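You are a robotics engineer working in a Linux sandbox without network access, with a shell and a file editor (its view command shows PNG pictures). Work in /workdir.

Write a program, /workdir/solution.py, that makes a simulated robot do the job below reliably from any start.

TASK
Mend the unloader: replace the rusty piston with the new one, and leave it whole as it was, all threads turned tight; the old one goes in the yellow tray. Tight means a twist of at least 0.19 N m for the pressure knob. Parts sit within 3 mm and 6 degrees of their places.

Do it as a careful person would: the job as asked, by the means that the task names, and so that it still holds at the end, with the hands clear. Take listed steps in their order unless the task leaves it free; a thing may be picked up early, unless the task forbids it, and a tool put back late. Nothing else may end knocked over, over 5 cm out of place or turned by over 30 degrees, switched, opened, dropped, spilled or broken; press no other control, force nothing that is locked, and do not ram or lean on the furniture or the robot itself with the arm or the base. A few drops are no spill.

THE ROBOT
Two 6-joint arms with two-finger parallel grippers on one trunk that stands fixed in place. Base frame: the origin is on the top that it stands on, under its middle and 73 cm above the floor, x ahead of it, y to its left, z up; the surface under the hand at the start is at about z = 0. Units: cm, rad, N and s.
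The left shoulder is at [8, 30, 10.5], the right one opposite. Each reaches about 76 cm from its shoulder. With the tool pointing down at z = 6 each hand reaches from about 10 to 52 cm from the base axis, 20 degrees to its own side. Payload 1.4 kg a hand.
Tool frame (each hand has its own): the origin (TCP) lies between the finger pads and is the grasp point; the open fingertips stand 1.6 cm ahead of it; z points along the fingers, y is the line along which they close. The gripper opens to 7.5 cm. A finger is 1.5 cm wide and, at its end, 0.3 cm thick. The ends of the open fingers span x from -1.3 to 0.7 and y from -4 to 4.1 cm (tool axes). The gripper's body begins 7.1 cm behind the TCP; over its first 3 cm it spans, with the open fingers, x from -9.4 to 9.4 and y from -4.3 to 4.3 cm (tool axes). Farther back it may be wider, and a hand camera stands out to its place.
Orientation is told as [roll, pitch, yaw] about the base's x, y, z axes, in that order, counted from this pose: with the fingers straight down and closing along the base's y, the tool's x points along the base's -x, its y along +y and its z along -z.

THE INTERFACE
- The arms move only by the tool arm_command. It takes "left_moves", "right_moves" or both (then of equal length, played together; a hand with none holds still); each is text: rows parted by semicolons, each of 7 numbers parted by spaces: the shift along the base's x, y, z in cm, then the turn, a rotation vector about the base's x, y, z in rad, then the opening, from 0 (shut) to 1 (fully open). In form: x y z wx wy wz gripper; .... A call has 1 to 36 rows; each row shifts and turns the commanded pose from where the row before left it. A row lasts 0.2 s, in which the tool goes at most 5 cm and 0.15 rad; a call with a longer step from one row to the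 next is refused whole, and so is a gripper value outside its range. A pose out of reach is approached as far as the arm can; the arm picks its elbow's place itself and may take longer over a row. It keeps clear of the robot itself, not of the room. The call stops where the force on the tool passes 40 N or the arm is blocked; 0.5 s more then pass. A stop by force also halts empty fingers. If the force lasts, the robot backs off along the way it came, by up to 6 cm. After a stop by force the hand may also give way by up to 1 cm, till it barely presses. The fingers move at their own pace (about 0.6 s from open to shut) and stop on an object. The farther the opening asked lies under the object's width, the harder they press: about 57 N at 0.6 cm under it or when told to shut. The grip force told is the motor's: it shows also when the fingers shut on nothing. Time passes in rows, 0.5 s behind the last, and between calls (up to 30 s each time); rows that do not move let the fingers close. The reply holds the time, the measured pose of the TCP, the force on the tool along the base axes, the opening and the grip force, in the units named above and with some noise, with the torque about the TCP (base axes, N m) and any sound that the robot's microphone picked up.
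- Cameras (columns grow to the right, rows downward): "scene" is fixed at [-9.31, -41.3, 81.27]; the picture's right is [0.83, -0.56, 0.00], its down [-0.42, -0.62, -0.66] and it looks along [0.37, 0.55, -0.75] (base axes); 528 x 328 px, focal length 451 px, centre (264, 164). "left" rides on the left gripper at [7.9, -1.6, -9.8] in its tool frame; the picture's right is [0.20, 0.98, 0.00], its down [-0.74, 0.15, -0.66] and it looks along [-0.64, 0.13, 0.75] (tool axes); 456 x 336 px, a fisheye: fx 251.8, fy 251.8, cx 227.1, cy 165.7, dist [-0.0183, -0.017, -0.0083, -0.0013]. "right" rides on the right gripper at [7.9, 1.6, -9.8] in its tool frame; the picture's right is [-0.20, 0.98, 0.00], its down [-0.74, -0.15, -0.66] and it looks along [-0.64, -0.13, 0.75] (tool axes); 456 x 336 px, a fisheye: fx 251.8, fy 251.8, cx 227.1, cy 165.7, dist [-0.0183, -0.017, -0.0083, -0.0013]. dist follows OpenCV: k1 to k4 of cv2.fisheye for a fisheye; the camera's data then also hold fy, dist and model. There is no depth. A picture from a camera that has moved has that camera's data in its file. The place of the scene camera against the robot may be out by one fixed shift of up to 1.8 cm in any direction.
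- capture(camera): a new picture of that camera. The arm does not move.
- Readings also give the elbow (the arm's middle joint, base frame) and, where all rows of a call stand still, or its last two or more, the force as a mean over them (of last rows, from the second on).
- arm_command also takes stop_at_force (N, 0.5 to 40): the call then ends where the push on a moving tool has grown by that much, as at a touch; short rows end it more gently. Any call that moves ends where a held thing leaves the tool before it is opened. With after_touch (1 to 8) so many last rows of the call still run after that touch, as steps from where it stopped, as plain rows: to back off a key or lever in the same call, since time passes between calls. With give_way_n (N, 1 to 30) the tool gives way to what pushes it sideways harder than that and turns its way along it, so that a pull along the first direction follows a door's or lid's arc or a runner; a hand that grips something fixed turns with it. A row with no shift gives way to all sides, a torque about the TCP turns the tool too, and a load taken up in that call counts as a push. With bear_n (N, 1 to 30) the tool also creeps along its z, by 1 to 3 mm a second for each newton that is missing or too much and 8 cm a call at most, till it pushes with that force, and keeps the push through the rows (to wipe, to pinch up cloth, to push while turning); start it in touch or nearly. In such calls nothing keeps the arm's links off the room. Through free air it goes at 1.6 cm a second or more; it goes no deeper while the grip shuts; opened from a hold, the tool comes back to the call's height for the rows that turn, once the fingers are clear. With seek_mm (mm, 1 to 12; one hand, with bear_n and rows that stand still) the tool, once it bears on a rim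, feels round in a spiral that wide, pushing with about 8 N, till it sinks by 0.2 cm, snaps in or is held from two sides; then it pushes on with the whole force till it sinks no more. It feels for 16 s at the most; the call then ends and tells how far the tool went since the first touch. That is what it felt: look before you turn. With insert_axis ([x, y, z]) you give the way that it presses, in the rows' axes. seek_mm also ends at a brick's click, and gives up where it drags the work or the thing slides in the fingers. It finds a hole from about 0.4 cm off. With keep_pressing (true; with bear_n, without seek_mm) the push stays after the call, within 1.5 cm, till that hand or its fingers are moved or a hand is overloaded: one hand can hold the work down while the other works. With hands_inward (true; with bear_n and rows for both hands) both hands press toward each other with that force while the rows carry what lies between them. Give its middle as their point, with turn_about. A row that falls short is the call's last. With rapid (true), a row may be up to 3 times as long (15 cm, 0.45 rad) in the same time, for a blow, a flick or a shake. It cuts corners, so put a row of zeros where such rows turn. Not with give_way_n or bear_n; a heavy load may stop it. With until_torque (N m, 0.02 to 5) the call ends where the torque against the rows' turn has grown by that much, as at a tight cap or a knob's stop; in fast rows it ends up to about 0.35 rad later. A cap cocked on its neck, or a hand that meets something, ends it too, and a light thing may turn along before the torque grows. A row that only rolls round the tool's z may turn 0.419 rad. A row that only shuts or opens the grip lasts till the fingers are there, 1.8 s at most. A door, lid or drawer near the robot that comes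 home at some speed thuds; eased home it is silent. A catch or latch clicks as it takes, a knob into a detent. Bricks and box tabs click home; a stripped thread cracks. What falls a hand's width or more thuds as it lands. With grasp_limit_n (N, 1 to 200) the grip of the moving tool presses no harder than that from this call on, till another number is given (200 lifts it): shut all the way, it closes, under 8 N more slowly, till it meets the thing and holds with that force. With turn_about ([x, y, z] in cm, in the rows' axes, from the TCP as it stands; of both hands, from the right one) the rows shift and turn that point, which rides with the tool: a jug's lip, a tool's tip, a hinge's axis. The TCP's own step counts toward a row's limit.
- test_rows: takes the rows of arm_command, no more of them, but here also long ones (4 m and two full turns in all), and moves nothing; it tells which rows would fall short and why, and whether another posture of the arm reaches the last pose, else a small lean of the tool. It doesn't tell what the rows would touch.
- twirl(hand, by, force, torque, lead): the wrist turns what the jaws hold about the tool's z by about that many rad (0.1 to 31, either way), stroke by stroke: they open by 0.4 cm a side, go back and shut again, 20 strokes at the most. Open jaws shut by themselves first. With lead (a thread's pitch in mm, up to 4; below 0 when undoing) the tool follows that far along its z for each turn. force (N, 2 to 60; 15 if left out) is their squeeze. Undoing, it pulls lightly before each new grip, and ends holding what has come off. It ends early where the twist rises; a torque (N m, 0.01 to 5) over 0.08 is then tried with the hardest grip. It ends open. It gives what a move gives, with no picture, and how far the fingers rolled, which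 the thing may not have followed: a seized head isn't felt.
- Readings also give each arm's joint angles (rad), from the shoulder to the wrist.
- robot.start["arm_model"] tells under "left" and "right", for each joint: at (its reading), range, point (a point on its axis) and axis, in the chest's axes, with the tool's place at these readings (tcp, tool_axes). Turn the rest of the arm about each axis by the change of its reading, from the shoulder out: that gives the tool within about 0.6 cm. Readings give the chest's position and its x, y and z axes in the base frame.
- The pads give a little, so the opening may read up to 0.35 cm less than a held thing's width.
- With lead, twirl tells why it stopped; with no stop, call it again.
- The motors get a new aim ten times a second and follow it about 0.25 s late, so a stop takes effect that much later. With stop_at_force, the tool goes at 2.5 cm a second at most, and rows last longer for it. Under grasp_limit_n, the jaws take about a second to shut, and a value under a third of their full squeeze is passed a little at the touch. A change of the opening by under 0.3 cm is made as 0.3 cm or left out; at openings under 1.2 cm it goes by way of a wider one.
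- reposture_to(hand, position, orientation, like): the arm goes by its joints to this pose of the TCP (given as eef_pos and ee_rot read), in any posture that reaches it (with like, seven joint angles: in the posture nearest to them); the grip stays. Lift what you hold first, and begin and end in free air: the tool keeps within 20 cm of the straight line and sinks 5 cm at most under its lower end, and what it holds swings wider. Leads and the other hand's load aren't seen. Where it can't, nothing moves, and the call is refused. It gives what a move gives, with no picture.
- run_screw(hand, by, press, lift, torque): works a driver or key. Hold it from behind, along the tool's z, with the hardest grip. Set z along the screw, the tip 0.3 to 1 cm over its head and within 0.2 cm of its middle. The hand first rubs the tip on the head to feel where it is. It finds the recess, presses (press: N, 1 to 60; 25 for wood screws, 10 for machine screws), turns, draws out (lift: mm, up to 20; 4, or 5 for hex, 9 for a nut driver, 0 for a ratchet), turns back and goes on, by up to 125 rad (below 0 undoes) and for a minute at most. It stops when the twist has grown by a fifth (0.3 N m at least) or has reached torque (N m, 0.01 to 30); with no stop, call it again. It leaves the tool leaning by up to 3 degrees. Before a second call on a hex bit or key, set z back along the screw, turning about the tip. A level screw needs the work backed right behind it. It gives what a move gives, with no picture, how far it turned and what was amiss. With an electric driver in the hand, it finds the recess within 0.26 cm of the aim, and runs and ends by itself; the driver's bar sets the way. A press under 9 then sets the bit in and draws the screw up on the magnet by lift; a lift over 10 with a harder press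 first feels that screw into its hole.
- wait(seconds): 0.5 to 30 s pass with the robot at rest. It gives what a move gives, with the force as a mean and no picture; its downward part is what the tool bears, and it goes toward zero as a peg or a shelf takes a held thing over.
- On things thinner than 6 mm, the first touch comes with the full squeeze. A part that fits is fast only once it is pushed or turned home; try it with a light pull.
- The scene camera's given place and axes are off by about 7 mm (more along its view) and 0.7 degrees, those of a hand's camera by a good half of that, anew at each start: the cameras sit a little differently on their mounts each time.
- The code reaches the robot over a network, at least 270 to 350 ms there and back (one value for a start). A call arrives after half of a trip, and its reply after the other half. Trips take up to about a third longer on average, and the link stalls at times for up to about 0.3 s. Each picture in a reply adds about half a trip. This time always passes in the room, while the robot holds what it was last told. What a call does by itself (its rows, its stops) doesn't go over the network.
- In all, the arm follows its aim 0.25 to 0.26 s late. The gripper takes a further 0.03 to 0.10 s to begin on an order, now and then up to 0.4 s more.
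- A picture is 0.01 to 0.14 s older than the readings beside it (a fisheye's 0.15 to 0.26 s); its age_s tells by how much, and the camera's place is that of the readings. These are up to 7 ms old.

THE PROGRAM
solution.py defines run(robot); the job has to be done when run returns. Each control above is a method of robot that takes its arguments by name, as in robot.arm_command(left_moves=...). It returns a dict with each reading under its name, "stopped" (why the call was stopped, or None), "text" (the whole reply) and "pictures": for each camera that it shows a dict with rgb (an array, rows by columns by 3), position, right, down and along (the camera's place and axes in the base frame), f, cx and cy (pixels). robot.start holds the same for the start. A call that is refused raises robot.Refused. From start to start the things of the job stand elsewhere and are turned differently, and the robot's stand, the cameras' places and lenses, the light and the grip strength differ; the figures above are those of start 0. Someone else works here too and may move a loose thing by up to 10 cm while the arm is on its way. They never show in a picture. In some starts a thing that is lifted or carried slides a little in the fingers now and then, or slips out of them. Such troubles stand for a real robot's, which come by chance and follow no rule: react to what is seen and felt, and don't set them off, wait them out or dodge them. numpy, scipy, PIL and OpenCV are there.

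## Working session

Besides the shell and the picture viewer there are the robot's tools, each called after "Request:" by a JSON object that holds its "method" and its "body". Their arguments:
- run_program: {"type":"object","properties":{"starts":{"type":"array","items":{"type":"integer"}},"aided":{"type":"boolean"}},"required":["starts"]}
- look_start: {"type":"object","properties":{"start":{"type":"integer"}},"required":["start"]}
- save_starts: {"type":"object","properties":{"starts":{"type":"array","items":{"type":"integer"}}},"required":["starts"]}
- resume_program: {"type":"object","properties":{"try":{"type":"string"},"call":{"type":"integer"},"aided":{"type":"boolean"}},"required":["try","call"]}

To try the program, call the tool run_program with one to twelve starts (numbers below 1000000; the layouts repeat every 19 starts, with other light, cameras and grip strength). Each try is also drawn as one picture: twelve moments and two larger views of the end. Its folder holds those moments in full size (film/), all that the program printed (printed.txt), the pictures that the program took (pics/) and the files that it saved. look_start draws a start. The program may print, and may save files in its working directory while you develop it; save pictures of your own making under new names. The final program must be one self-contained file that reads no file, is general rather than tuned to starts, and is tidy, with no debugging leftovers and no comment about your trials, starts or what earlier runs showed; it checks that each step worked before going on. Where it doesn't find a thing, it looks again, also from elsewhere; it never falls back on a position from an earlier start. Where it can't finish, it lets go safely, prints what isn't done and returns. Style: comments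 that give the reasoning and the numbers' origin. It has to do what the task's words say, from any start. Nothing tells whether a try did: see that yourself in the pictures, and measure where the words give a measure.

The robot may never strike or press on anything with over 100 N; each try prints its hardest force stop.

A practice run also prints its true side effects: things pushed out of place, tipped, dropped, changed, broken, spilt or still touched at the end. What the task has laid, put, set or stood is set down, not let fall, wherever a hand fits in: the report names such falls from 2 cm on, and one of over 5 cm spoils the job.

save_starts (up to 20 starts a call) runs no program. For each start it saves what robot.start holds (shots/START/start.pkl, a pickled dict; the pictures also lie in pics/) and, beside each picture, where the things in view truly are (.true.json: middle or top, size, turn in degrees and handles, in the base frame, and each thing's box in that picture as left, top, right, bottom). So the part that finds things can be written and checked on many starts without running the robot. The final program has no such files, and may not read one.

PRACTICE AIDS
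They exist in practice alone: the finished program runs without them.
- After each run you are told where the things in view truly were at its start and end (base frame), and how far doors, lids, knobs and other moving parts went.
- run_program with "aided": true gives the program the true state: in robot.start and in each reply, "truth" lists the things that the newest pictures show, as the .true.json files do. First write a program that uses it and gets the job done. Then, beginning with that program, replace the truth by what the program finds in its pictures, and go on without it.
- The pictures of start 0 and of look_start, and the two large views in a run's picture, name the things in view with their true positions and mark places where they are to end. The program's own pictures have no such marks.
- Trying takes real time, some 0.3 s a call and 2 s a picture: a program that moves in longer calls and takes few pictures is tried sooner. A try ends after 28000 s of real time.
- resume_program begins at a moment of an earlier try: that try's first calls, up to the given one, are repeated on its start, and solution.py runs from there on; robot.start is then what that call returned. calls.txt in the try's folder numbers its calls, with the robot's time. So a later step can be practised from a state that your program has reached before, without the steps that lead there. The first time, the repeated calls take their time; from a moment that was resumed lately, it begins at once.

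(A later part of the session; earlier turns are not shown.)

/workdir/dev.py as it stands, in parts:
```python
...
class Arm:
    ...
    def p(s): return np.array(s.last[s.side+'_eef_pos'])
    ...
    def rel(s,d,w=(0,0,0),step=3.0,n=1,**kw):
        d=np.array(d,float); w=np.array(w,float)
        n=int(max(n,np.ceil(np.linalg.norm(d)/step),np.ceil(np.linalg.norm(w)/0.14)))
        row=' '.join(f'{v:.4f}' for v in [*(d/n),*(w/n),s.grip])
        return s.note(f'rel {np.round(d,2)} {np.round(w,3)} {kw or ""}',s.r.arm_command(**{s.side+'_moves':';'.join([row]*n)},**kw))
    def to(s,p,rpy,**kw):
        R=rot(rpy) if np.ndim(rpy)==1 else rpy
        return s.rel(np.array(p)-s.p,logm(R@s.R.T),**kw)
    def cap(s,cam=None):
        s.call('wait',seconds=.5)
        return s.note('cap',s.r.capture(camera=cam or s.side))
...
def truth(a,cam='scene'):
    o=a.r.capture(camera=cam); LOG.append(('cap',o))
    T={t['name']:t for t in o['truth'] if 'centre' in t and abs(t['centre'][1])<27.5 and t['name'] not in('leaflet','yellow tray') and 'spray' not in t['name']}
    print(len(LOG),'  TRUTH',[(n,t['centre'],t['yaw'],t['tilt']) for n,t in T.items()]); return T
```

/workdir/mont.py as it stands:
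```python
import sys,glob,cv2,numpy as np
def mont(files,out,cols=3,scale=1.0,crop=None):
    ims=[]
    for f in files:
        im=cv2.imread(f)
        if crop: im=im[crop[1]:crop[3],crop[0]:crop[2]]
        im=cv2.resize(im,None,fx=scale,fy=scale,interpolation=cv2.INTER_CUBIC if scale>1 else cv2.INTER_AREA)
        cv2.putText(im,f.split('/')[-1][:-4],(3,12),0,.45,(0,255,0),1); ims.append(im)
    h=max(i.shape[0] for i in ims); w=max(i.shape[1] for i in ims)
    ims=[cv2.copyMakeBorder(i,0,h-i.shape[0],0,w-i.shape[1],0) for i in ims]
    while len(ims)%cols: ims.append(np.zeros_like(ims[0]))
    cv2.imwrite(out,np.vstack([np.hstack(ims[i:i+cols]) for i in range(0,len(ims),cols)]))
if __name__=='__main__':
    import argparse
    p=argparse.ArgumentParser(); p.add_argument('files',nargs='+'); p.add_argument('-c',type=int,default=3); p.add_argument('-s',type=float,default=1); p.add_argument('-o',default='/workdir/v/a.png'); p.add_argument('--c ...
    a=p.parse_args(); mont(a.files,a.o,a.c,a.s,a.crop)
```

```bash
cd /workdir; R=$(ls -d runs/*|tail -1); cat $R/out.txt | grep -v '^right\|^chest\|^left_' | cut -c1-250;  python3 mont.py $(ls $R/pics/*.png | tail -n 4) -c 4 -s 1
```

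```text
1 rel [ 0.42 -0.34 -0.04] [-0.003  0.003  0.   ]  t 131.2 [29.77, 1.75, 7.66] [0.004, -0.005, -2.005] F [-1.0, 1.7, -0.6] T [0.03, 0.01, -0.01] op 6.02 0.0  
2 rel [0. 0. 0.] [0. 0. 0.] {'grasp_limit_n': 200} t 132.9 [29.95, 1.62, 7.67] [0.014, -0.003, -2.005] F [-0.5, 0.0, 0.6] T [-0.11, -0.14, -0.02] op 4.4 56.6  
3 rel [-0.3  0.   0.3] [0. 0. 3.]  t 138.1 [29.32, 1.76, 7.48] [0.016, -0.003, 0.958] F [-2.0, 1.1, -0.9] T [-0.66, -0.92, -0.06] op 4.4 57.1  
4 rel [0.  0.  0.7] [0. 0. 0.]  t 139.1 [29.31, 1.79, 7.53] [0.016, -0.005, 0.963] F [-0.9, -1.1, -4.1] T [-0.76, -1.0, -0.06] op 4.4 56.8  
5   TRUTH [('new piston', [38.5, 5.2, 2.2], -63.0, 0), ('pressure knob', [29.5, 2.0, 7.9], 17.0, 0)]
6 rel [ 0.   0.  -0.7] [0. 0. 0.]  t 140.6 [29.33, 1.75, 7.49] [0.014, -0.005, 0.972] F [0.9, -1.8, 1.5] T [0.06, -0.07, -0.08] op 4.4 56.6  
7 rel [0. 0. 0.] [0. 0. 0.]  t 141.8 [29.36, 1.72, 7.48] [0.014, -0.005, 0.988] F [-0.7, 0.0, -0.3] T [-0.01, 0.04, 0.02] op 5.99 0.0  
8 rel [0. 0. 0.] [ 0.  0. -3.]  t 146.9 [29.75, 1.71, 7.55] [0.002, -0.002, -2.006] F [2.1, -2.6, 0.7] T [-0.02, 0.08, 0.05] op 5.99 0.1  
9 rel [ 0.1   0.04 -0.15] [0.003 0.001 0.006]  t 147.9 [29.75, 1.77, 7.52] [-0.002, 0.0, -2.004] F [0.3, 0.0, 0.4] T [0.0, 0.0, 0.0] op 5.99 0.1  
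10 rel [0. 0. 0.] [0. 0. 0.] {'grasp_limit_n': 200} t 149.7 [29.94, 1.72, 7.51] [0.009, 0.0, -2.002] F [-0.2, -0.4, -0.1] T [0.11, 0.09, 0.01] op 4.4 56.5  
11 rel [-0.3  0.   0.3] [0. 0. 3.]  t 154.9 [29.2, 1.65, 7.33] [0.014, 0.001, 0.969] F [-4.0, 4.3, -0.7] T [-0.6, -0.58, -0.14] op 4.42 57.1  
12 rel [0.  0.  0.7] [0. 0. 0.]  t 155.9 [29.19, 1.68, 7.39] [0.016, -0.002, 0.977] F [-2.8, 0.8, -6.0] T [-0.62, -0.55, -0.07] op 4.42 57.6  
13   TRUTH [('new piston', [38.5, 5.2, 2.2], -63.0, 0), ('pressure knob', [29.5, 2.0, 8.0], -172.0, 0)]
14 rel [ 0.   0.  -0.7] [0. 0. 0.]  t 157.3 [29.25, 1.61, 7.32] [0.012, -0.002, 0.977] F [-1.1, -0.2, -0.4] T [-0.21, -0.3, -0.06] op 4.42 56.5  
15 rel [0. 0. 0.] [0. 0. 0.]  t 158.5 [29.27, 1.64, 7.41] [0.016, -0.002, 0.99] F [0.8, 0.3, 0.0] T [0.0, 0.02, -0.05] op 6.02 0.0  
16 rel [0. 0. 0.] [ 0.  0. -3.]  t 163.7 [29.52, 1.7, 7.61] [-0.004, 0.002, -1.993] F [1.5, -1.1, 1.5] T [-0.02, 0.01, -0.01] op 6.02 0.0  
17 rel [ 0.33  0.05 -0.21] [-0.003 -0.003 -0.007]  t 164.7 [29.81, 1.75, 7.54] [0.002, -0.005, -2.011] F [0.3, -0.5, 0.7] T [-0.03, 0.03, 0.01] op 6.02 0.1  
18 rel [0. 0. 0.] [0. 0. 0.] {'grasp_limit_n': 200} t 166.6 [30.01, 1.68, 7.54] [0.011, -0.003, -2.011] F [-0.1, 0.1, 0.5] T [0.06, 0.02, 0.02] op 4.42 57.2  
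19 rel [-0.3  0.   0.3] [0. 0. 3.]  t 171.9 [29.37, 1.73, 7.48] [0.019, 0.002, 0.986] F [1.0, -2.2, 0.3] T [0.04, -0.02, -0.01] op 4.42 57.2  
20 rel [0.  0.  0.7] [0. 0. 0.]  t 172.9 [29.42, 1.71, 8.02] [0.017, 0.0, 0.986] F [-0.5, -0.1, -1.9] T [-0.07, 0.0, -0.04] op 4.42 56.9  
21   TRUTH [('new piston', [38.5, 5.2, 2.2], -63.0, 0), ('pressure knob', [29.7, 2.0, 8.7], 0.0, 2)]
22 rel [0. 0. 2.] [0. 0. 0.]  t 174.3 [29.61, 1.69, 10.1] [0.014, 0.0, 0.988] F [-1.5, 0.5, -2.5] T [-0.01, -0.03, 0.0] op 4.42 56.9  
23   TRUTH [('new piston', [38.5, 5.2, 2.2], -63.0, 0), ('piston guide', [29.5, 2.0, 5.9], -90.0, 0), ('pressure knob', [29.8, 1.9, 10.8], 0.0, 1)]
24 rel [0. 0. 2.] [0. 0. 0.]  t 175.8 [29.64, 1.71, 12.1] [0.014, 0.0, 0.99] F [-0.8, 0.8, -2.2] T [-0.08, 0.0, 0.0] op 4.42 57.1  
25   TRUTH [('new piston', [38.5, 5.2, 2.2], -63.0, 0), ('piston guide', [29.5, 2.0, 5.9], -90.0, 0), ('blue spring', [29.5, 2.0, 8.1], -90.0, 0), ('pressure knob', [29.9, 1.9, 12.8], 1.0, 1)]
26 rel [0. 0. 2.] [0. 0. 0.]  t 177.2 [29.58, 1.63, 14.39] [0.005, 0.002, 0.99] F [-1.0, 1.6, -1.6] T [-0.03, 0.01, 0.0] op 4.42 56.7  
27   TRUTH [('new piston', [38.5, 5.2, 2.2], -63.0, 0), ('piston guide', [29.5, 2.0, 5.9], -90.0, 0), ('blue spring', [29.5, 2.0, 8.1], -90.0, 0), ('pressure knob', [29.9, 1.9, 15.1], 1.0, 1)]
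28   TRUTH [('new piston', [38.5, 5.2, 2.2], -63.0, 0), ('piston guide', [29.5, 2.0, 5.9], -90.0, 0), ('blue spring', [29.5, 2.0, 8.1], -90.0, 0), ('pressure knob', [29.9, 1.8, 15.1], 1.0, 1)]
```

View /workdir/v/a.png

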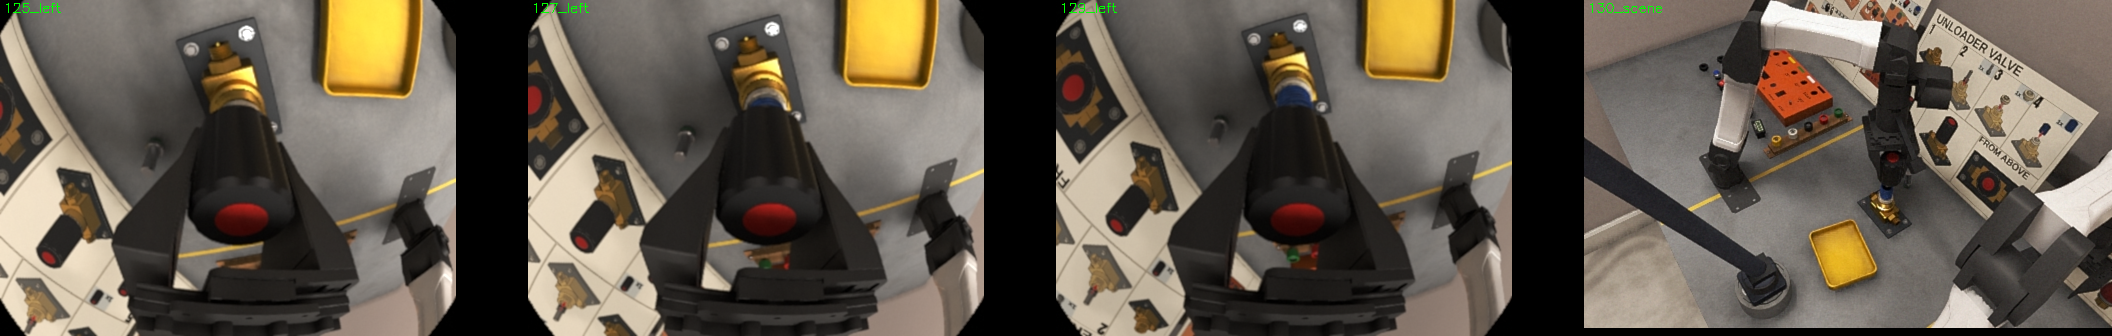

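```bash
cd /workdir; python3 -c "
import pickle
L=pickle.load(open('runs/008_start0/log.pkl','rb'))
print([t for t in L[-1][1]['truth'] if t['name'] in('piston guide','blue spring','pressure knob')])"; tail -3 runs/008_start0/calls.txt
cat > solution.py <<'E'
import sys; sys.path.insert(0,'/workdir')
from dev import *
@quiet
def run(robot):
    a=Arm(robot,'left',0)
    a.to([27,15,14],[0,0,0]); a.to([27,15,4.2],[0,0,0]); truth(a,'left')
    a.rel([0,0,-1],n=3); truth(a,'left'); a.rel([0,0,-1],n=3); truth(a,'left')
    a.grip=.8; a.rel([0,0,0]); a.to([27,15,14],[0,0,0]); truth(a,'left')
    a.grip=1
    for yaw,z in((0,13),(-1.2,12),(0.8,11),(0,9)):
        a.to([29.5,2,max(z,a.p[2])],[0,0,yaw]);a.to([29.5,2,z],[0,0,yaw]); a.cap()
    a.to([29.5,2,8.4],[0,0,0])
    a.grip=0; a.rel([0,0,0],grasp_limit_n=15); truth(a,'left')
    for k in range(4): a.rel([0,0,1]); truth(a,'left')
E
```

```text
[{'name': 'piston guide', 'centre': [29.5, 2.0, 5.9], 'size': [3.0, 3.0, 2.1], 'yaw': -90.0, 'tilt': 0, 'foot_top_z': [4.8, 6.9]}, {'name': 'blue spring', 'centre': [29.5, 2.0, 8.1], 'size': [2.6, 2.6, 3.2], 'yaw': -90.0, 'tilt': 0, 'foot_top_z': [6.5, 9.7]}, {'name': 'pressure knob', 'centre': [29.9, 1.8, 15.1], 'size': [4.5, 4.5, 6.0], 'yaw': 1.0, 'tilt': 1, 'foot_top_z': [12.0, 18.1]}]
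102 177.2 s arm_command
103 177.5 s capture
104 178.0 s capture
```

Request:
{"method": "resume_program", "body": {"try": "runs/008_start0", "call": 102, "aided": true}}

```text
start 0: the program ran to its end; ended at 221 s after 37 calls; force stops 0; side effects: ul spring is still touched; picture: runs/009_start0/film.png
truly, at the start (base frame, cm): new piston middle [38.5, 5.2, 2.2], turned -63.0 degrees; pressure knob middle [29.5, 2.0, 7.4], turned -90.0 degrees; scrap top [16.3, -1.6, 0.4], turned 167.0 degrees; green spray tip middle [37.3, 31.5, 2.1], turned -90.0 degrees; red spray tip middle [32.9, 31.5, 2.1], turned -90.0 degrees; nozzle cone middle [30.5, -28.0, 3.4], turned -90.0 degrees; rotor middle [33.5, -36.0, 1.9], turned -90.0 degrees; black spray tip middle [28.5, 31.5, 2.1], turned -90.0 degrees; white spray tip middle [24.1, 31.5, 2.1], turned -90.0 degrees; gauze filter middle [24.5, -36.0, 1.3], turned -90.0 degrees; yellow spray tip middle [19.7, 31.5, 2.1], turned -90.0 degrees; nozzle inlet body middle [30.5, -47.0, 2.2], turned -90.0 degrees; control panel middle [32.0, 51.5, 2.3], turned -90.0 degrees; leaflet middle [57.9, -47.0, 13.3], turned -90.0 degrees; hour meter middle [18.5, 39.0, 1.3], turned -102.0 degrees; leaflet middle [57.9, 51.5, 13.3], turned -90.0 degrees
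truly, at the end (base frame, cm): new piston middle [38.5, 5.2, 2.2], turned -63.0 degrees; piston guide middle [29.5, 2.0, 5.9], turned -90.0 degrees; blue spring middle [29.5, 2.0, 12.1], turned -90.0 degrees; pressure knob middle [27.4, 14.8, 3.0], turned -56.0 degrees; rusty piston middle [29.5, 2.0, 5.2], turned -90.0 degrees; scrap top [16.3, -1.6, 0.4], turned 167.0 degrees; nozzle cone middle [30.5, -28.0, 3.4], turned -90.0 degrees; rotor middle [33.5, -36.0, 1.9], turned -90.0 degrees; yellow tray middle [16.3, -1.6, 1.1], turned 167.0 degrees; gauze filter middle [24.5, -36.0, 1.3], turned -90.0 degrees; nozzle inlet body middle [30.5, -47.0, 2.2], turned -90.0 degrees; leaflet middle [57.9, -47.0, 13.3], turned -90.0 degrees; leaflet middle [55.7, 5.2, 13.3], turned -90.0 degrees; black spray tip middle [28.5, 31.5, 2.1], turned -90.0 degrees; red spray tip middle [32.9, 31.5, 2.1], turned -90.0 degrees; white spray tip middle [24.1, 31.5, 2.1], turned -90.0 degrees
```

```bash
cd /workdir; R=$(ls -d runs/*|tail -1); cat $R/out.txt | sed "s/('new piston', \[38.5, 5.2, 2.2\], -63.0, 0), //; s/T \[[^]]*\]//" | grep -v '^right\|^chest\|^left_\|wait' | cut -c1-250;  python3 mont.py $(ls $R/pics/*.png | tail -n 10) -c 5 -s 1.5 --crop 110 20 350 250
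```

```text
1 rel [-2.55 13.41 -0.38] [-0.006 -0.001 -0.993]  t 179.5 [26.99, 15.07, 13.93] [0.006, -0.002, 0.002] F [2.9, -1.2, 0.5]  op 4.42 56.9  
2 rel [ 0.01 -0.07 -9.73] [-0.006  0.002 -0.002]  t 181.1 [27.01, 15.29, 4.47] [-0.005, -0.007, 0.004] F [0.7, -1.6, 1.1]  op 4.42 57.2  
3   TRUTH [('piston guide', [29.5, 2.0, 5.9], -90.0, 0), ('blue spring', [29.5, 2.0, 8.1], -90.0, 0), ('pressure knob', [27.0, 15.2, 5.3], -56.0, 1), ('rusty piston', [29.5, 2.0, 5.2], -90.0, 0)]
4 rel [ 0.  0. -1.] [0. 0. 0.]  t 182.9 [27.12, 15.21, 3.52] [-0.005, -0.007, 0.004] F [0.1, -0.2, 0.3]  op 4.42 56.7  
5   TRUTH [('piston guide', [29.5, 2.0, 5.9], -90.0, 0), ('blue spring', [29.5, 2.0, 8.1], -90.0, 0), ('pressure knob', [27.2, 15.2, 4.3], -56.0, 1), ('rusty piston', [29.5, 2.0, 5.2], -90.0, 0)]
6 rel [ 0.  0. -1.] [0. 0. 0.]  t 184.8 [27.18, 15.11, 2.51] [-0.005, -0.007, 0.002] F [0.1, 0.2, 0.6]  op 4.42 57.0  
7   TRUTH [('piston guide', [29.5, 2.0, 5.9], -90.0, 0), ('blue spring', [29.5, 2.0, 8.1], -90.0, 0), ('pressure knob', [27.3, 15.2, 3.4], -56.0, 2), ('rusty piston', [29.5, 2.0, 5.2], -90.0, 0)]
8 rel [0. 0. 0.] [0. 0. 0.]  t 186.4 [27.08, 15.16, 2.45] [-0.009, -0.004, 0.002] F [-0.8, 0.7, -0.3]  op 6.02 0.0  
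9 rel [-0.08 -0.16 11.55] [ 0.009  0.004 -0.002]  t 188.0 [26.98, 15.07, 13.96] [0.005, 0.007, -0.004] F [-2.0, 1.8, -1.5]  op 6.02 0.1  
10   TRUTH [('piston guide', [29.5, 2.0, 5.9], -90.0, 0), ('blue spring', [29.5, 2.0, 8.1], -90.0, 0), ('pressure knob', [27.4, 14.8, 3.0], -56.0, 0)]
11 rel [  2.52 -13.07   0.  ] [-0.005 -0.007  0.004]  t 190.2 [29.48, 2.15, 14.02] [-0.005, -0.002, 0.005] F [-3.4, 3.8, -2.6]  op 7.5 0.0  
12 rel [ 0.02 -0.15 -1.02] [ 0.005  0.002 -0.005]  t 191.2 [29.56, 1.84, 13.2] [0.0, -0.004, -0.001] F [1.0, -0.2, 0.2]  op 7.5 0.0  
14 cap [('piston guide', [29.5, 2.0, 5.9], -90.0, 0), ('blue spring', [29.5, 2.0, 8.1], -90.0, 0), ('pressure knob', [27.4, 14.8, 3.0], -56.0, 0), ('yellow tray', [16.3, -1.6, 1.1], 167.0, 0)]
15 rel [-0.07  0.14  0.  ] [ 0.002  0.004 -1.199]  t 195.6 [29.43, 1.95, 12.75] [0.0, 0.005, -1.197] F [0.7, 0.3, 0.5]  op 7.5 0.1  
16 rel [ 0.07  0.05 -0.75] [-0.005 -0.002 -0.003]  t 196.6 [29.42, 1.93, 12.03] [0.002, 0.004, -1.199] F [2.9, -4.1, 2.2]  op 7.5 0.1  
18 cap [('piston guide', [29.5, 2.0, 5.9], -90.0, 0), ('blue spring', [29.5, 2.0, 8.1], -90.0, 0), ('pressure knob', [27.4, 14.8, 3.0], -56.0, 0), ('yellow tray', [16.3, -1.6, 1.1], 167.0, 0)]
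19 rel [0.06 0.03 0.  ] [-0.003 -0.004  1.999]  t 202.1 [29.45, 1.99, 12.03] [0.007, -0.005, 0.789] F [-3.7, 1.9, -1.9]  op 7.5 0.1  
20 rel [ 0.05  0.01 -1.03] [-0.008 -0.001  0.011]  t 203.1 [29.41, 1.92, 10.99] [0.004, -0.007, 0.803] F [0.6, -1.4, 0.5]  op 7.5 0.0  
22 cap [('piston guide', [29.5, 2.0, 5.9], -90.0, 0), ('blue spring', [29.5, 2.0, 8.1], -90.0, 0), ('pressure knob', [27.4, 14.8, 3.0], -56.0, 0), ('yellow tray', [16.3, -1.6, 1.1], 167.0, 0)]
23 rel [0.09 0.08 0.  ] [-0.006  0.004 -0.803]  t 206.9 [29.69, 2.11, 11.22] [-0.007, 0.002, 0.005] F [-2.6, 1.3, -1.3]  op 7.5 0.2  
24 rel [-0.19 -0.11 -2.22] [ 0.007 -0.002 -0.005]  t 207.9 [29.56, 1.98, 8.93] [-0.007, 0.002, 0.003] F [-0.3, -0.1, 0.2]  op 7.5 0.0  
26 cap [('piston guide', [29.5, 2.0, 5.9], -90.0, 0), ('blue spring', [29.5, 2.0, 8.1], -90.0, 0), ('pressure knob', [27.4, 14.8, 3.0], -56.0, 0), ('yellow tray', [16.3, -1.6, 1.1], 167.0, 0)]
27 rel [-0.07  0.   -0.54] [ 0.007 -0.002 -0.003]  t 210.6 [29.35, 1.99, 8.37] [0.002, 0.0, -0.003] F [-1.0, 1.5, -0.1]  op 7.5 0.1  
28 rel [0. 0. 0.] [0. 0. 0.] {'grasp_limit_n': 15} t 214.8 [29.31, 1.98, 8.34] [0.002, 0.0, -0.003] F [-1.0, 0.8, -0.8]  op 2.58 10.3  
29   TRUTH [('piston guide', [29.5, 2.0, 5.9], -90.0, 0), ('blue spring', [29.5, 2.0, 8.1], -90.0, 0), ('pressure knob', [27.4, 14.8, 3.0], -56.0, 0)]
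30 rel [0. 0. 1.] [0. 0. 0.]  t 216.2 [29.34, 1.94, 9.27] [0.002, 0.0, -0.003] F [-0.8, 0.7, -1.0]  op 2.58 10.0  
31   TRUTH [('piston guide', [29.5, 2.0, 5.9], -90.0, 0), ('blue spring', [29.5, 2.0, 9.0], -90.0, 0), ('pressure knob', [27.4, 14.8, 3.0], -56.0, 0)]
32 rel [0. 0. 1.] [0. 0. 0.]  t 217.7 [29.35, 2.11, 10.13] [0.007, 0.005, 0.0] F [-3.2, 2.7, -2.6]  op 2.58 9.2  
33   TRUTH [('piston guide', [29.5, 2.0, 5.9], -90.0, 0), ('blue spring', [29.5, 2.1, 9.9], -90.0, 0), ('pressure knob', [27.4, 14.8, 3.0], -56.0, 0), ('rusty piston', [29.5, 2.0, 5.2], -90.0, 0)]
34 rel [0. 0. 1.] [0. 0. 0.]  t 219.1 [29.36, 2.01, 11.19] [0.003, 0.002, -0.003] F [-0.5, 0.4, -1.7]  op 2.58 10.2  
35   TRUTH [('piston guide', [29.5, 2.0, 5.9], -90.0, 0), ('blue spring', [29.5, 2.0, 10.9], -90.0, 0), ('pressure knob', [27.4, 14.8, 3.0], -56.0, 0), ('rusty piston', [29.5, 2.0, 5.2], -90.0, 0)]
36 rel [0. 0. 1.] [0. 0. 0.]  t 220.7 [29.36, 2.05, 12.36] [0.0, 0.0, -0.002] F [-1.9, 1.0, -2.3]  op 2.58 9.5  
37   TRUTH [('piston guide', [29.5, 2.0, 5.9], -90.0, 0), ('blue spring', [29.5, 2.0, 12.1], -90.0, 0), ('pressure knob', [27.4, 14.8, 3.0], -56.0, 0), ('rusty piston', [29.5, 2.0, 5.2], -90.0, 0)]
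```

View /workdir/v/a.png

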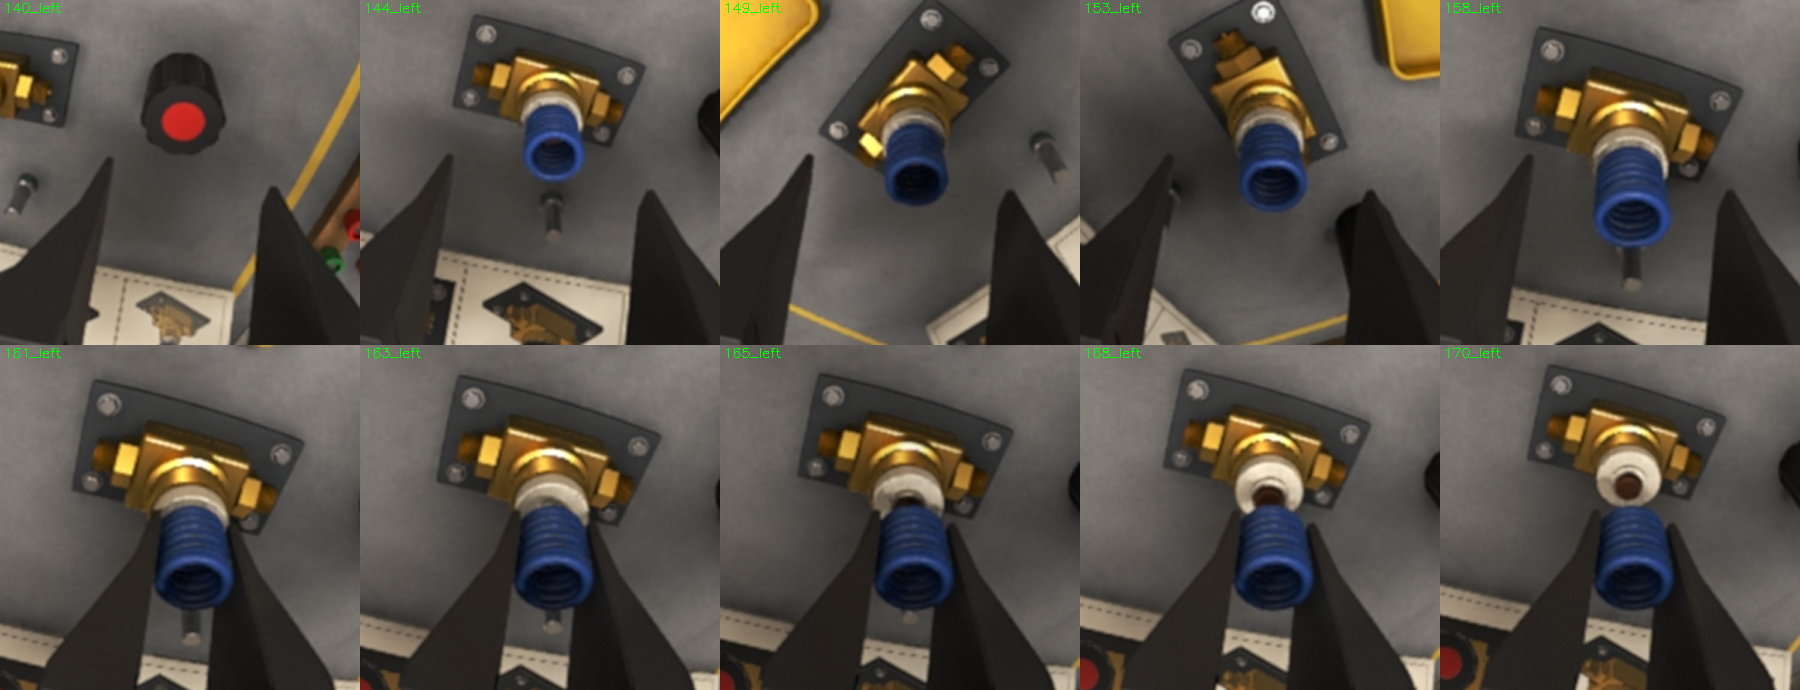

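```bash
cd /workdir; tail -2 runs/009_start0/calls.txt
cat > solution.py <<'E'
import sys; sys.path.insert(0,'/workdir')
from dev import *
@quiet
def run(robot):
    a=Arm(robot,'left',0)
    a.to([20,11,12.4],[0,0,0]); a.to([20,11,3],[0,0,0]); a.to([20,11,1.85],[0,0,0],n=3)
    a.grip=.6; a.rel([0,0,0]); a.to([20,11,12],[0,0,0]); truth(a,'left')
    a.grip=.8
    for yaw,z in((-1.2,10),(0,10)):
        a.to([29.4,2,max(z,a.p[2])],[0,0,yaw]);a.to([29.4,2,z],[0,0,yaw]); a.cap()
    a.to([29.35,2,7.0],[0,0,0]);a.to([29.35,2,6.9],[0,0,0]); a.cap()
    a.grip=0; a.rel([0,0,0],grasp_limit_n=30); truth(a,'left')
    for k in range(4): a.rel([0,0,1],n=2); T=truth(a,'left')
    if T['piston guide']['centre'][2]<8: return
    a.to([36,13,11],[0,0,0]); a.cap(); a.to([36,13,3],[0,0,0]); a.to([36,13,2.05],[0,0,0],n=3); truth(a,'left')
    a.grip=.6; a.rel([0,0,0]); a.to([36,13,8],[0,0,0]); truth(a,'left');a.to([36,13,11],[0,0,0])
    a.to([29.35,2,11],[0,0,0]); a.cap(); a.to([29.35,2,7.4],[0,0,0]); a.cap()
    a.grip=0; a.rel([0,0,0],grasp_limit_n=30); truth(a,'left')
    for k in range(3): a.rel([0,0,1.5],n=2); T=truth(a,'left')
    print(T)
E
```

```text
138 220.7 s arm_command
139 220.9 s capture
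```

Request:
{"method": "resume_program", "body": {"try": "runs/009_start0", "call": 138, "aided": true}}

```text
start 0: the program ran to its end; ended at 252 s after 28 calls; force stops 0; side effects: none; picture: runs/010_start0/film.png
truly, at the start (base frame, cm): new piston middle [38.5, 5.2, 2.2], turned -63.0 degrees; pressure knob middle [29.5, 2.0, 7.4], turned -90.0 degrees; scrap top [16.3, -1.6, 0.4], turned 167.0 degrees; green spray tip middle [37.3, 31.5, 2.1], turned -90.0 degrees; red spray tip middle [32.9, 31.5, 2.1], turned -90.0 degrees; nozzle cone middle [30.5, -28.0, 3.4], turned -90.0 degrees; rotor middle [33.5, -36.0, 1.9], turned -90.0 degrees; black spray tip middle [28.5, 31.5, 2.1], turned -90.0 degrees; white spray tip middle [24.1, 31.5, 2.1], turned -90.0 degrees; gauze filter middle [24.5, -36.0, 1.3], turned -90.0 degrees; yellow spray tip middle [19.7, 31.5, 2.1], turned -90.0 degrees; nozzle inlet body middle [30.5, -47.0, 2.2], turned -90.0 degrees; control panel middle [32.0, 51.5, 2.3], turned -90.0 degrees; leaflet middle [57.9, -47.0, 13.3], turned -90.0 degrees; hour meter middle [18.5, 39.0, 1.3], turned -102.0 degrees; leaflet middle [57.9, 51.5, 13.3], turned -90.0 degrees
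truly, at the end (base frame, cm): new piston middle [38.5, 5.2, 2.2], turned -63.0 degrees; piston guide middle [29.5, 2.0, 5.9], turned -90.0 degrees; blue spring middle [20.0, 10.8, 1.6], turned -91.0 degrees; pressure knob middle [27.5, 15.4, 3.0], turned -59.0 degrees; rusty piston middle [29.5, 2.0, 5.2], turned -90.0 degrees; scrap top [16.3, -1.6, 0.4], turned 167.0 degrees; nozzle cone middle [30.5, -28.0, 3.4], turned -90.0 degrees; rotor middle [33.5, -36.0, 1.9], turned -90.0 degrees; yellow tray middle [16.3, -1.6, 1.1], turned 167.0 degrees; gauze filter middle [24.5, -36.0, 1.3], turned -90.0 degrees; nozzle inlet body middle [30.5, -47.0, 2.2], turned -90.0 degrees; leaflet middle [57.9, -47.0, 13.3], turned -90.0 degrees; leaflet middle [55.7, 5.2, 13.3], turned -90.0 degrees; black spray tip middle [28.5, 31.5, 2.1], turned -90.0 degrees; red spray tip middle [32.9, 31.5, 2.1], turned -90.0 degrees; white spray tip middle [24.1, 31.5, 2.1], turned -90.0 degrees
```

```bash
cd /workdir; R=$(ls -d runs/*|tail -1); cat $R/out.txt | sed "s/('new piston', \[38.5, 5.2, 2.2\], -63.0, 0), //; s/T \[[^]]*\]//; s/, ('pressure knob'[^)]*)//; s/, ('yellow tray'[^)]*)//" | grep -v '^right\|^chest\|^left_\|wait' | cut -c1-250 | tail -n +6;  python3 mont.py $(ls $R/pics/*.png | tail -n 18) -c 6 -s 1.4 --crop 120 20 340 230
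```

```text
6   TRUTH [('piston guide', [29.5, 2.0, 5.9], -90.0, 0), ('blue spring', [20.0, 10.8, 1.6], -91.0, 0), ('rusty piston', [29.5, 2.0, 5.2], -90.0, 0)]
7 rel [ 9.53 -9.24  0.  ] [-0.019 -0.002 -1.195]  t 231.3 [29.24, 1.89, 11.47] [-0.002, -0.007, -1.192] F [-1.5, 2.8, 0.2]  op 5.96 0.0  
8 rel [ 0.16  0.11 -1.47] [ 0.007  0.001 -0.008]  t 232.3 [29.38, 1.93, 10.28] [0.0, 0.002, -1.206] F [0.1, 0.0, 0.5]  op 5.96 0.1  
10 cap [('piston guide', [29.5, 2.0, 5.9], -90.0, 0), ('blue spring', [20.0, 10.8, 1.6], -91.0, 0), ('rusty piston', [29.5, 2.0, 5.2], -90.0, 0)]
11 rel [0.03 0.06 0.  ] [-1.000e-03 -2.000e-03  1.204e+00]  t 236.7 [29.56, 2.03, 9.87] [-0.002, 0.004, -0.005] F [3.4, -3.1, 1.5]  op 5.96 0.1  
12 rel [-0.16 -0.03  0.13] [ 0.002 -0.004  0.005]  t 237.7 [29.42, 1.93, 9.95] [-0.002, 0.004, -0.007] F [3.7, -3.5, -0.4]  op 5.96 0.0  
14 cap [('piston guide', [29.5, 2.0, 5.9], -90.0, 0), ('blue spring', [20.0, 10.8, 1.6], -91.0, 0), ('rusty piston', [29.5, 2.0, 5.2], -90.0, 0)]
15 rel [-0.12  0.02 -2.92] [ 0.002 -0.005  0.005]  t 240.4 [29.32, 2.09, 7.21] [0.001, -0.006, 0.002] F [1.3, 0.4, 0.6]  op 5.96 0.1  
16 rel [ 0.03 -0.09 -0.31] [-0.001  0.006 -0.002]  t 241.4 [29.37, 1.99, 7.15] [-0.002, -0.007, 0.004] F [0.4, -0.6, 1.3]  op 5.96 0.0  
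18 cap [('piston guide', [29.5, 2.0, 5.9], -90.0, 0), ('blue spring', [20.0, 10.8, 1.6], -91.0, 0), ('rusty piston', [29.5, 2.0, 5.2], -90.0, 0)]
19 rel [0. 0. 0.] [0. 0. 0.] {'grasp_limit_n': 30} t 245.2 [29.45, 1.95, 7.01] [-0.005, -0.006, 0.007] F [4.1, -2.9, 1.3]  op 3.39 29.1  
20   TRUTH [('piston guide', [29.5, 2.0, 5.9], -90.0, 0), ('blue spring', [20.0, 10.8, 1.6], -91.0, 0), ('rusty piston', [29.5, 2.0, 5.2], -90.0, 0)]
21 rel [0. 0. 1.] [0. 0. 0.]  t 246.8 [29.39, 2.04, 7.04] [0.002, 0.002, 0.007] F [-3.5, 3.5, -7.2]  op 3.39 28.9  
22   TRUTH [('piston guide', [29.5, 2.0, 5.9], -90.0, 0), ('blue spring', [20.0, 10.8, 1.6], -91.0, 0), ('rusty piston', [29.5, 2.0, 5.2], -90.0, 0)]
23 rel [0. 0. 1.] [0. 0. 0.]  t 248.5 [29.4, 2.01, 7.11] [0.016, 0.016, 0.007] F [-3.3, 3.5, -5.2]  op 3.36 28.7  
24   TRUTH [('piston guide', [29.5, 2.0, 5.9], -90.0, 0), ('blue spring', [20.0, 10.8, 1.6], -91.0, 0), ('rusty piston', [29.5, 2.0, 5.2], -90.0, 0)]
25 rel [0. 0. 1.] [0. 0. 0.]  t 250.1 [29.38, 2.02, 7.17] [0.026, 0.023, 0.007] F [-4.1, 3.1, -7.9]  op 3.36 28.3  
26   TRUTH [('piston guide', [29.5, 2.0, 5.9], -90.0, 0), ('blue spring', [20.0, 10.8, 1.6], -91.0, 0), ('rusty piston', [29.5, 2.0, 5.2], -90.0, 0)]
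27 rel [0. 0. 1.] [0. 0. 0.]  t 251.8 [29.39, 2.0, 7.26] [0.04, 0.032, 0.009] F [-4.1, 4.0, -13.9]  op 3.39 28.3  
28   TRUTH [('piston guide', [29.5, 2.0, 5.9], -90.0, 0), ('blue spring', [20.0, 10.8, 1.6], -91.0, 0), ('rusty piston', [29.5, 2.0, 5.2], -90.0, 0)]
```

View /workdir/v/a.png

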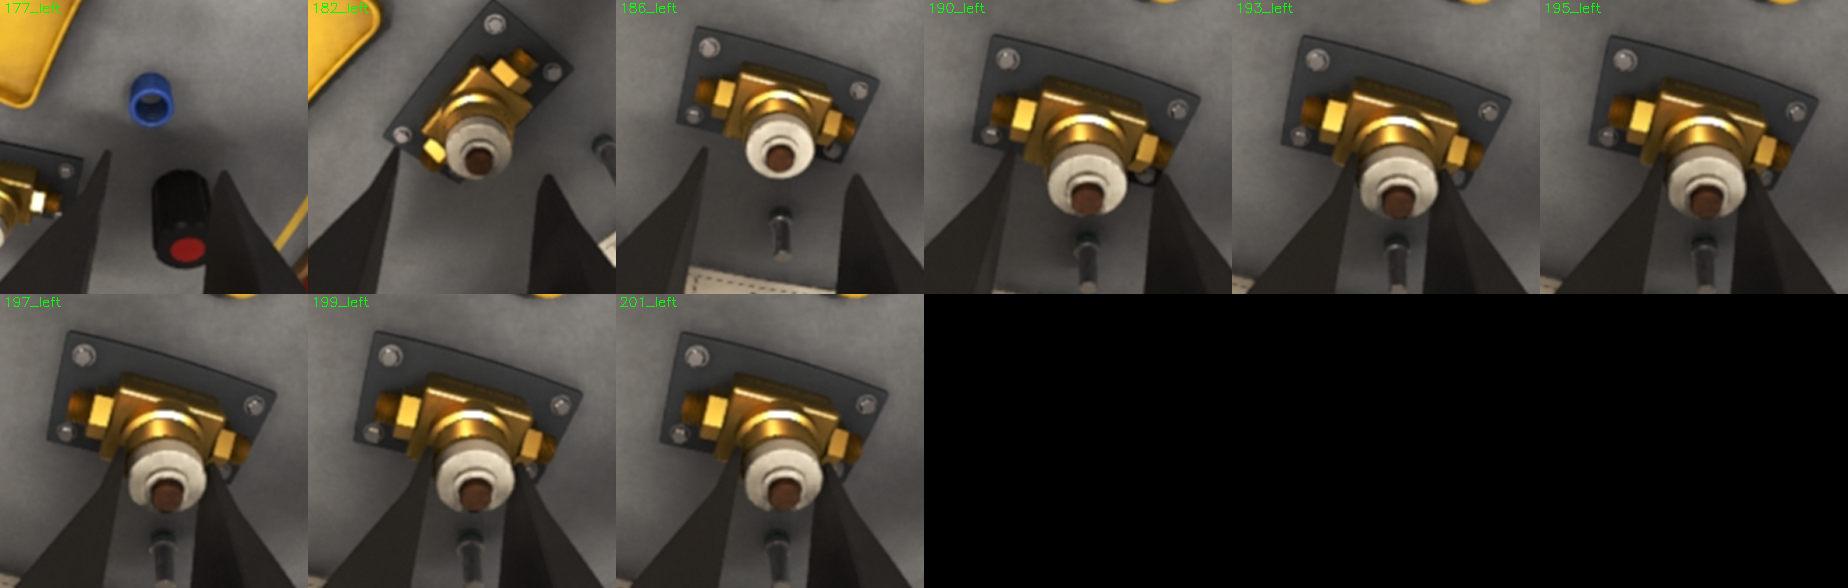

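```bash
cd /workdir; sed -n '150,158p' runs/010_start0/calls.txt
cat > solution.py <<'E'
import sys; sys.path.insert(0,'/workdir')
from dev import *
@quiet
def run(robot):
    a=Arm(robot,'left',.8)
    a.to([29.4,2,7.6],[0,0,0]);a.to([29.4,2,7.6],[0,0,0])
    a.grip=0; a.rel([0,0,0],grasp_limit_n=30); truth(a,'left')
    for k in range(4): a.rel([0,0,1],n=2); T=truth(a,'left')
    if T['piston guide']['centre'][2]<8: return
    a.to([37,13,11],[0,0,0]); a.cap(); a.to([37,13,4],[0,0,0]); a.to([37,13,2.8],[0,0,0],n=3); truth(a,'left')
    a.grip=.6; a.rel([0,0,0]); a.to([37,13,8],[0,0,0]); truth(a,'left');a.to([37,13,11],[0,0,0])
    a.to([29.35,2,11],[0,0,0]); a.cap(); a.to([29.35,2,7.6],[0,0,0]); a.cap()
    a.grip=0; a.rel([0,0,0],grasp_limit_n=30); truth(a,'left')
    for k in range(3): a.rel([0,0,1.5],n=2); T=truth(a,'left')
    print(T)
E
```

```text
150 237.7 s arm_command
151 239.0 s wait
152 239.3 s capture
153 240.4 s arm_command
154 241.4 s arm_command
155 242.8 s wait
156 243.1 s capture
157 245.2 s arm_command
158 245.5 s capture
```

Request:
{"method": "resume_program", "body": {"try": "runs/010_start0", "call": 151, "aided": true}}

```text
start 0: the program ran to its end; ended at 276 s after 36 calls; force stops 0; side effects: ul piston old is still touched; picture: runs/011_start0/film.png
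truly, at the start (base frame, cm): new piston middle [38.5, 5.2, 2.2], turned -63.0 degrees; pressure knob middle [29.5, 2.0, 7.4], turned -90.0 degrees; scrap top [16.3, -1.6, 0.4], turned 167.0 degrees; green spray tip middle [37.3, 31.5, 2.1], turned -90.0 degrees; red spray tip middle [32.9, 31.5, 2.1], turned -90.0 degrees; nozzle cone middle [30.5, -28.0, 3.4], turned -90.0 degrees; rotor middle [33.5, -36.0, 1.9], turned -90.0 degrees; black spray tip middle [28.5, 31.5, 2.1], turned -90.0 degrees; white spray tip middle [24.1, 31.5, 2.1], turned -90.0 degrees; gauze filter middle [24.5, -36.0, 1.3], turned -90.0 degrees; yellow spray tip middle [19.7, 31.5, 2.1], turned -90.0 degrees; nozzle inlet body middle [30.5, -47.0, 2.2], turned -90.0 degrees; control panel middle [32.0, 51.5, 2.3], turned -90.0 degrees; leaflet middle [57.9, -47.0, 13.3], turned -90.0 degrees; hour meter middle [18.5, 39.0, 1.3], turned -102.0 degrees; leaflet middle [57.9, 51.5, 13.3], turned -90.0 degrees
truly, at the end (base frame, cm): new piston middle [38.5, 5.2, 2.2], turned -63.0 degrees; piston guide middle [37.1, 13.0, 1.1], turned -90.0 degrees; blue spring middle [20.0, 11.0, 1.6], turned -90.0 degrees; pressure knob middle [27.6, 15.3, 3.0], turned -59.0 degrees; rusty piston middle [29.6, 1.9, 9.5], turned -90.0 degrees; scrap top [16.3, -1.6, 0.4], turned 167.0 degrees; nozzle cone middle [30.5, -28.0, 3.4], turned -90.0 degrees; rotor middle [33.5, -36.0, 1.9], turned -90.0 degrees; yellow tray middle [16.3, -1.6, 1.1], turned 167.0 degrees; gauze filter middle [24.5, -36.0, 1.3], turned -90.0 degrees; nozzle inlet body middle [30.5, -47.0, 2.2], turned -90.0 degrees; leaflet middle [57.9, -47.0, 13.3], turned -90.0 degrees; leaflet middle [55.7, 5.2, 13.3], turned -90.0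 degrees; black spray tip middle [28.5, 31.5, 2.1], turned -90.0 degrees; red spray tip middle [32.9, 31.5, 2.1], turned -90.0 degrees; white spray tip middle [24.1, 31.5, 2.1], turned -90.0 degrees
```

```bash
cd /workdir; R=$(ls -d runs/*|tail -1); cat $R/out.txt | sed "s/('new piston', \[38.5, 5.2, 2.2\], -63.0, 0), //; s/T \[[^]]*\]//; s/, ('pressure knob'[^)]*)//; s/, ('yellow tray'[^)]*)//; s/, ('blue spring'[^)]*)//" | grep -v '^right\|^chest\|^left_\|wait' | cut -c1-250 ;  python3 mont.py $(ls $R/pics/*.png | tail -n 14) -c 7 -s 1.4 --crop 130 30 330 230
```

```text
1 rel [-0.01 -0.05 -2.43] [ 0.002 -0.004  0.002]  t 240.1 [29.41, 2.02, 7.58] [0.0, -0.007, 0.003] F [1.0, -0.3, 1.1]  op 5.99 0.0  
2 rel [-0.01 -0.02  0.02] [-0.     0.007 -0.003]  t 241.1 [29.5, 2.04, 7.78] [-0.005, -0.002, 0.005] F [0.5, -0.1, 0.8]  op 5.99 0.1  
3 rel [0. 0. 0.] [0. 0. 0.] {'grasp_limit_n': 30} t 243.3 [29.46, 2.02, 7.79] [0.0, 0.0, 0.004] F [2.0, -1.1, 0.9]  op 2.88 27.5  
4   TRUTH [('piston guide', [29.5, 2.0, 5.9], -90.0, 0), ('rusty piston', [29.5, 2.0, 5.2], -90.0, 0)]
5 rel [0. 0. 1.] [0. 0. 0.]  t 244.9 [29.46, 1.98, 8.68] [0.0, 0.002, 0.005] F [-1.3, 1.2, -1.1]  op 2.88 27.2  
6   TRUTH [('piston guide', [29.5, 2.0, 6.8], -90.0, 0), ('rusty piston', [29.5, 2.0, 5.2], -90.0, 0)]
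7 rel [0. 0. 1.] [0. 0. 0.]  t 246.6 [29.48, 1.96, 9.75] [0.0, 0.002, 0.004] F [-2.0, 1.6, -1.4]  op 2.88 27.0  
8   TRUTH [('piston guide', [29.6, 1.9, 7.8], -90.0, 0), ('rusty piston', [29.5, 2.0, 5.2], -90.0, 1)]
9 rel [0. 0. 1.] [0. 0. 0.]  t 248.2 [29.41, 2.07, 10.42] [0.003, 0.006, 0.004] F [-0.6, 0.7, -1.6]  op 2.88 27.3  
10   TRUTH [('piston guide', [29.5, 2.0, 8.5], -90.0, 0), ('rusty piston', [29.5, 2.0, 5.2], -90.0, 0)]
11 rel [0. 0. 1.] [0. 0. 0.]  t 249.9 [29.46, 2.05, 11.62] [0.0, 0.002, 0.004] F [1.9, -1.8, -0.2]  op 2.88 26.9  
12   TRUTH [('piston guide', [29.5, 2.0, 9.7], -90.0, 0), ('rusty piston', [29.5, 2.0, 5.2], -90.0, 0)]
13 rel [ 7.54 10.95 -0.62] [ 0.    -0.002 -0.004]  t 252.1 [36.96, 12.93, 11.32] [0.004, -0.002, 0.006] F [-3.6, 1.6, -2.5]  op 2.88 27.2  
15 cap [('piston guide', [37.0, 12.8, 9.6], -90.0, 1), ('rusty piston', [29.5, 2.0, 5.2], -90.0, 0)]
16 rel [ 0.04  0.11 -7.33] [-0.004  0.004 -0.006]  t 255.3 [37.07, 13.01, 4.05] [-0.004, -0.005, -0.002] F [3.5, -1.1, 1.1]  op 2.88 27.3  
17 rel [-0.07 -0.01 -1.25] [0.004 0.005 0.002]  t 256.7 [37.03, 13.07, 2.8] [-0.004, -0.003, -0.002] F [-0.3, 0.3, 2.0]  op 2.88 26.6  
18   TRUTH [('piston guide', [37.1, 13.0, 1.1], -90.0, 1), ('rusty piston', [29.5, 2.0, 5.2], -90.0, 0)]
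19 rel [0. 0. 0.] [0. 0. 0.]  t 258.4 [36.97, 13.09, 2.66] [0.0, 0.007, -0.005] F [-1.2, 0.6, -0.3]  op 4.48 0.0  
20 rel [ 0.03 -0.09  5.34] [-0.    -0.007  0.005]  t 259.6 [37.0, 13.04, 7.6] [-0.002, 0.007, -0.003] F [3.3, -2.1, 0.5]  op 4.48 0.1  
21   TRUTH [('piston guide', [37.1, 13.0, 1.1], -90.0, 0), ('rusty piston', [29.5, 2.0, 5.2], -90.0, 0)]
22 rel [ 0.   -0.04  3.4 ] [ 0.002 -0.007  0.003]  t 261.3 [36.94, 13.1, 10.95] [0.005, 0.003, 0.005] F [-1.3, 1.1, -3.2]  op 4.48 0.2  
23 rel [ -7.59 -11.1    0.05] [-0.005 -0.003 -0.005]  t 263.1 [29.33, 1.81, 11.46] [-0.009, -0.009, -0.002] F [-0.4, 1.4, -0.7]  op 4.48 0.0  
25 cap [('piston guide', [37.1, 13.0, 1.1], -90.0, 0), ('rusty piston', [29.5, 2.0, 5.2], -90.0, 0)]
26 rel [ 0.01  0.16 -3.87] [0.009 0.009 0.002]  t 266.0 [29.36, 1.86, 7.65] [0.002, -0.002, 0.0] F [0.5, -1.1, 0.2]  op 4.48 0.1  
28 cap [('piston guide', [37.1, 13.0, 1.1], -90.0, 0), ('rusty piston', [29.5, 2.0, 5.2], -90.0, 0)]
29 rel [0. 0. 0.] [0. 0. 0.] {'grasp_limit_n': 30} t 270.2 [29.42, 1.96, 7.45] [0.003, 0.002, 0.0] F [1.4, 0.1, 0.9]  op 1.09 27.7  
30   TRUTH [('piston guide', [37.1, 13.0, 1.1], -90.0, 0), ('rusty piston', [29.5, 2.0, 5.2], -90.0, 0)]
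31 rel [0.  0.  1.5] [0. 0. 0.]  t 271.8 [29.34, 1.94, 8.67] [0.007, 0.003, -0.002] F [0.1, 0.5, -1.0]  op 1.09 27.5  
32   TRUTH [('piston guide', [37.1, 13.0, 1.1], -90.0, 0), ('rusty piston', [29.5, 2.0, 6.4], -90.0, 0)]
33 rel [0.  0.  1.5] [0. 0. 0.]  t 273.5 [29.3, 1.96, 10.13] [0.009, 0.005, -0.002] F [-0.4, -0.7, -1.1]  op 1.09 27.3  
34   TRUTH [('piston guide', [37.1, 13.0, 1.1], -90.0, 0), ('rusty piston', [29.5, 2.0, 7.9], -90.0, 0)]
35 rel [0.  0.  1.5] [0. 0. 0.]  t 275.1 [29.4, 1.94, 11.75] [0.004, 0.002, -0.001] F [-0.5, 1.0, -1.0]  op 1.09 27.2  
36   TRUTH [('piston guide', [37.1, 13.0, 1.1], -90.0, 0), ('rusty piston', [29.6, 1.9, 9.5], -90.0, 0)]
{'new piston': {'name': 'new piston', 'centre': [38.5, 5.2, 2.2], 'size': [1.8, 1.8, 4.4], 'yaw': -63.0, 'tilt': 0, 'foot_top_z': [0.0, 4.4]}, 'piston guide': {'name': 'piston guide', 'centre': [37.1, 13.0, 1.1], 'size': [3.0, 3.0, 2.1], 'yaw': -90.0
```

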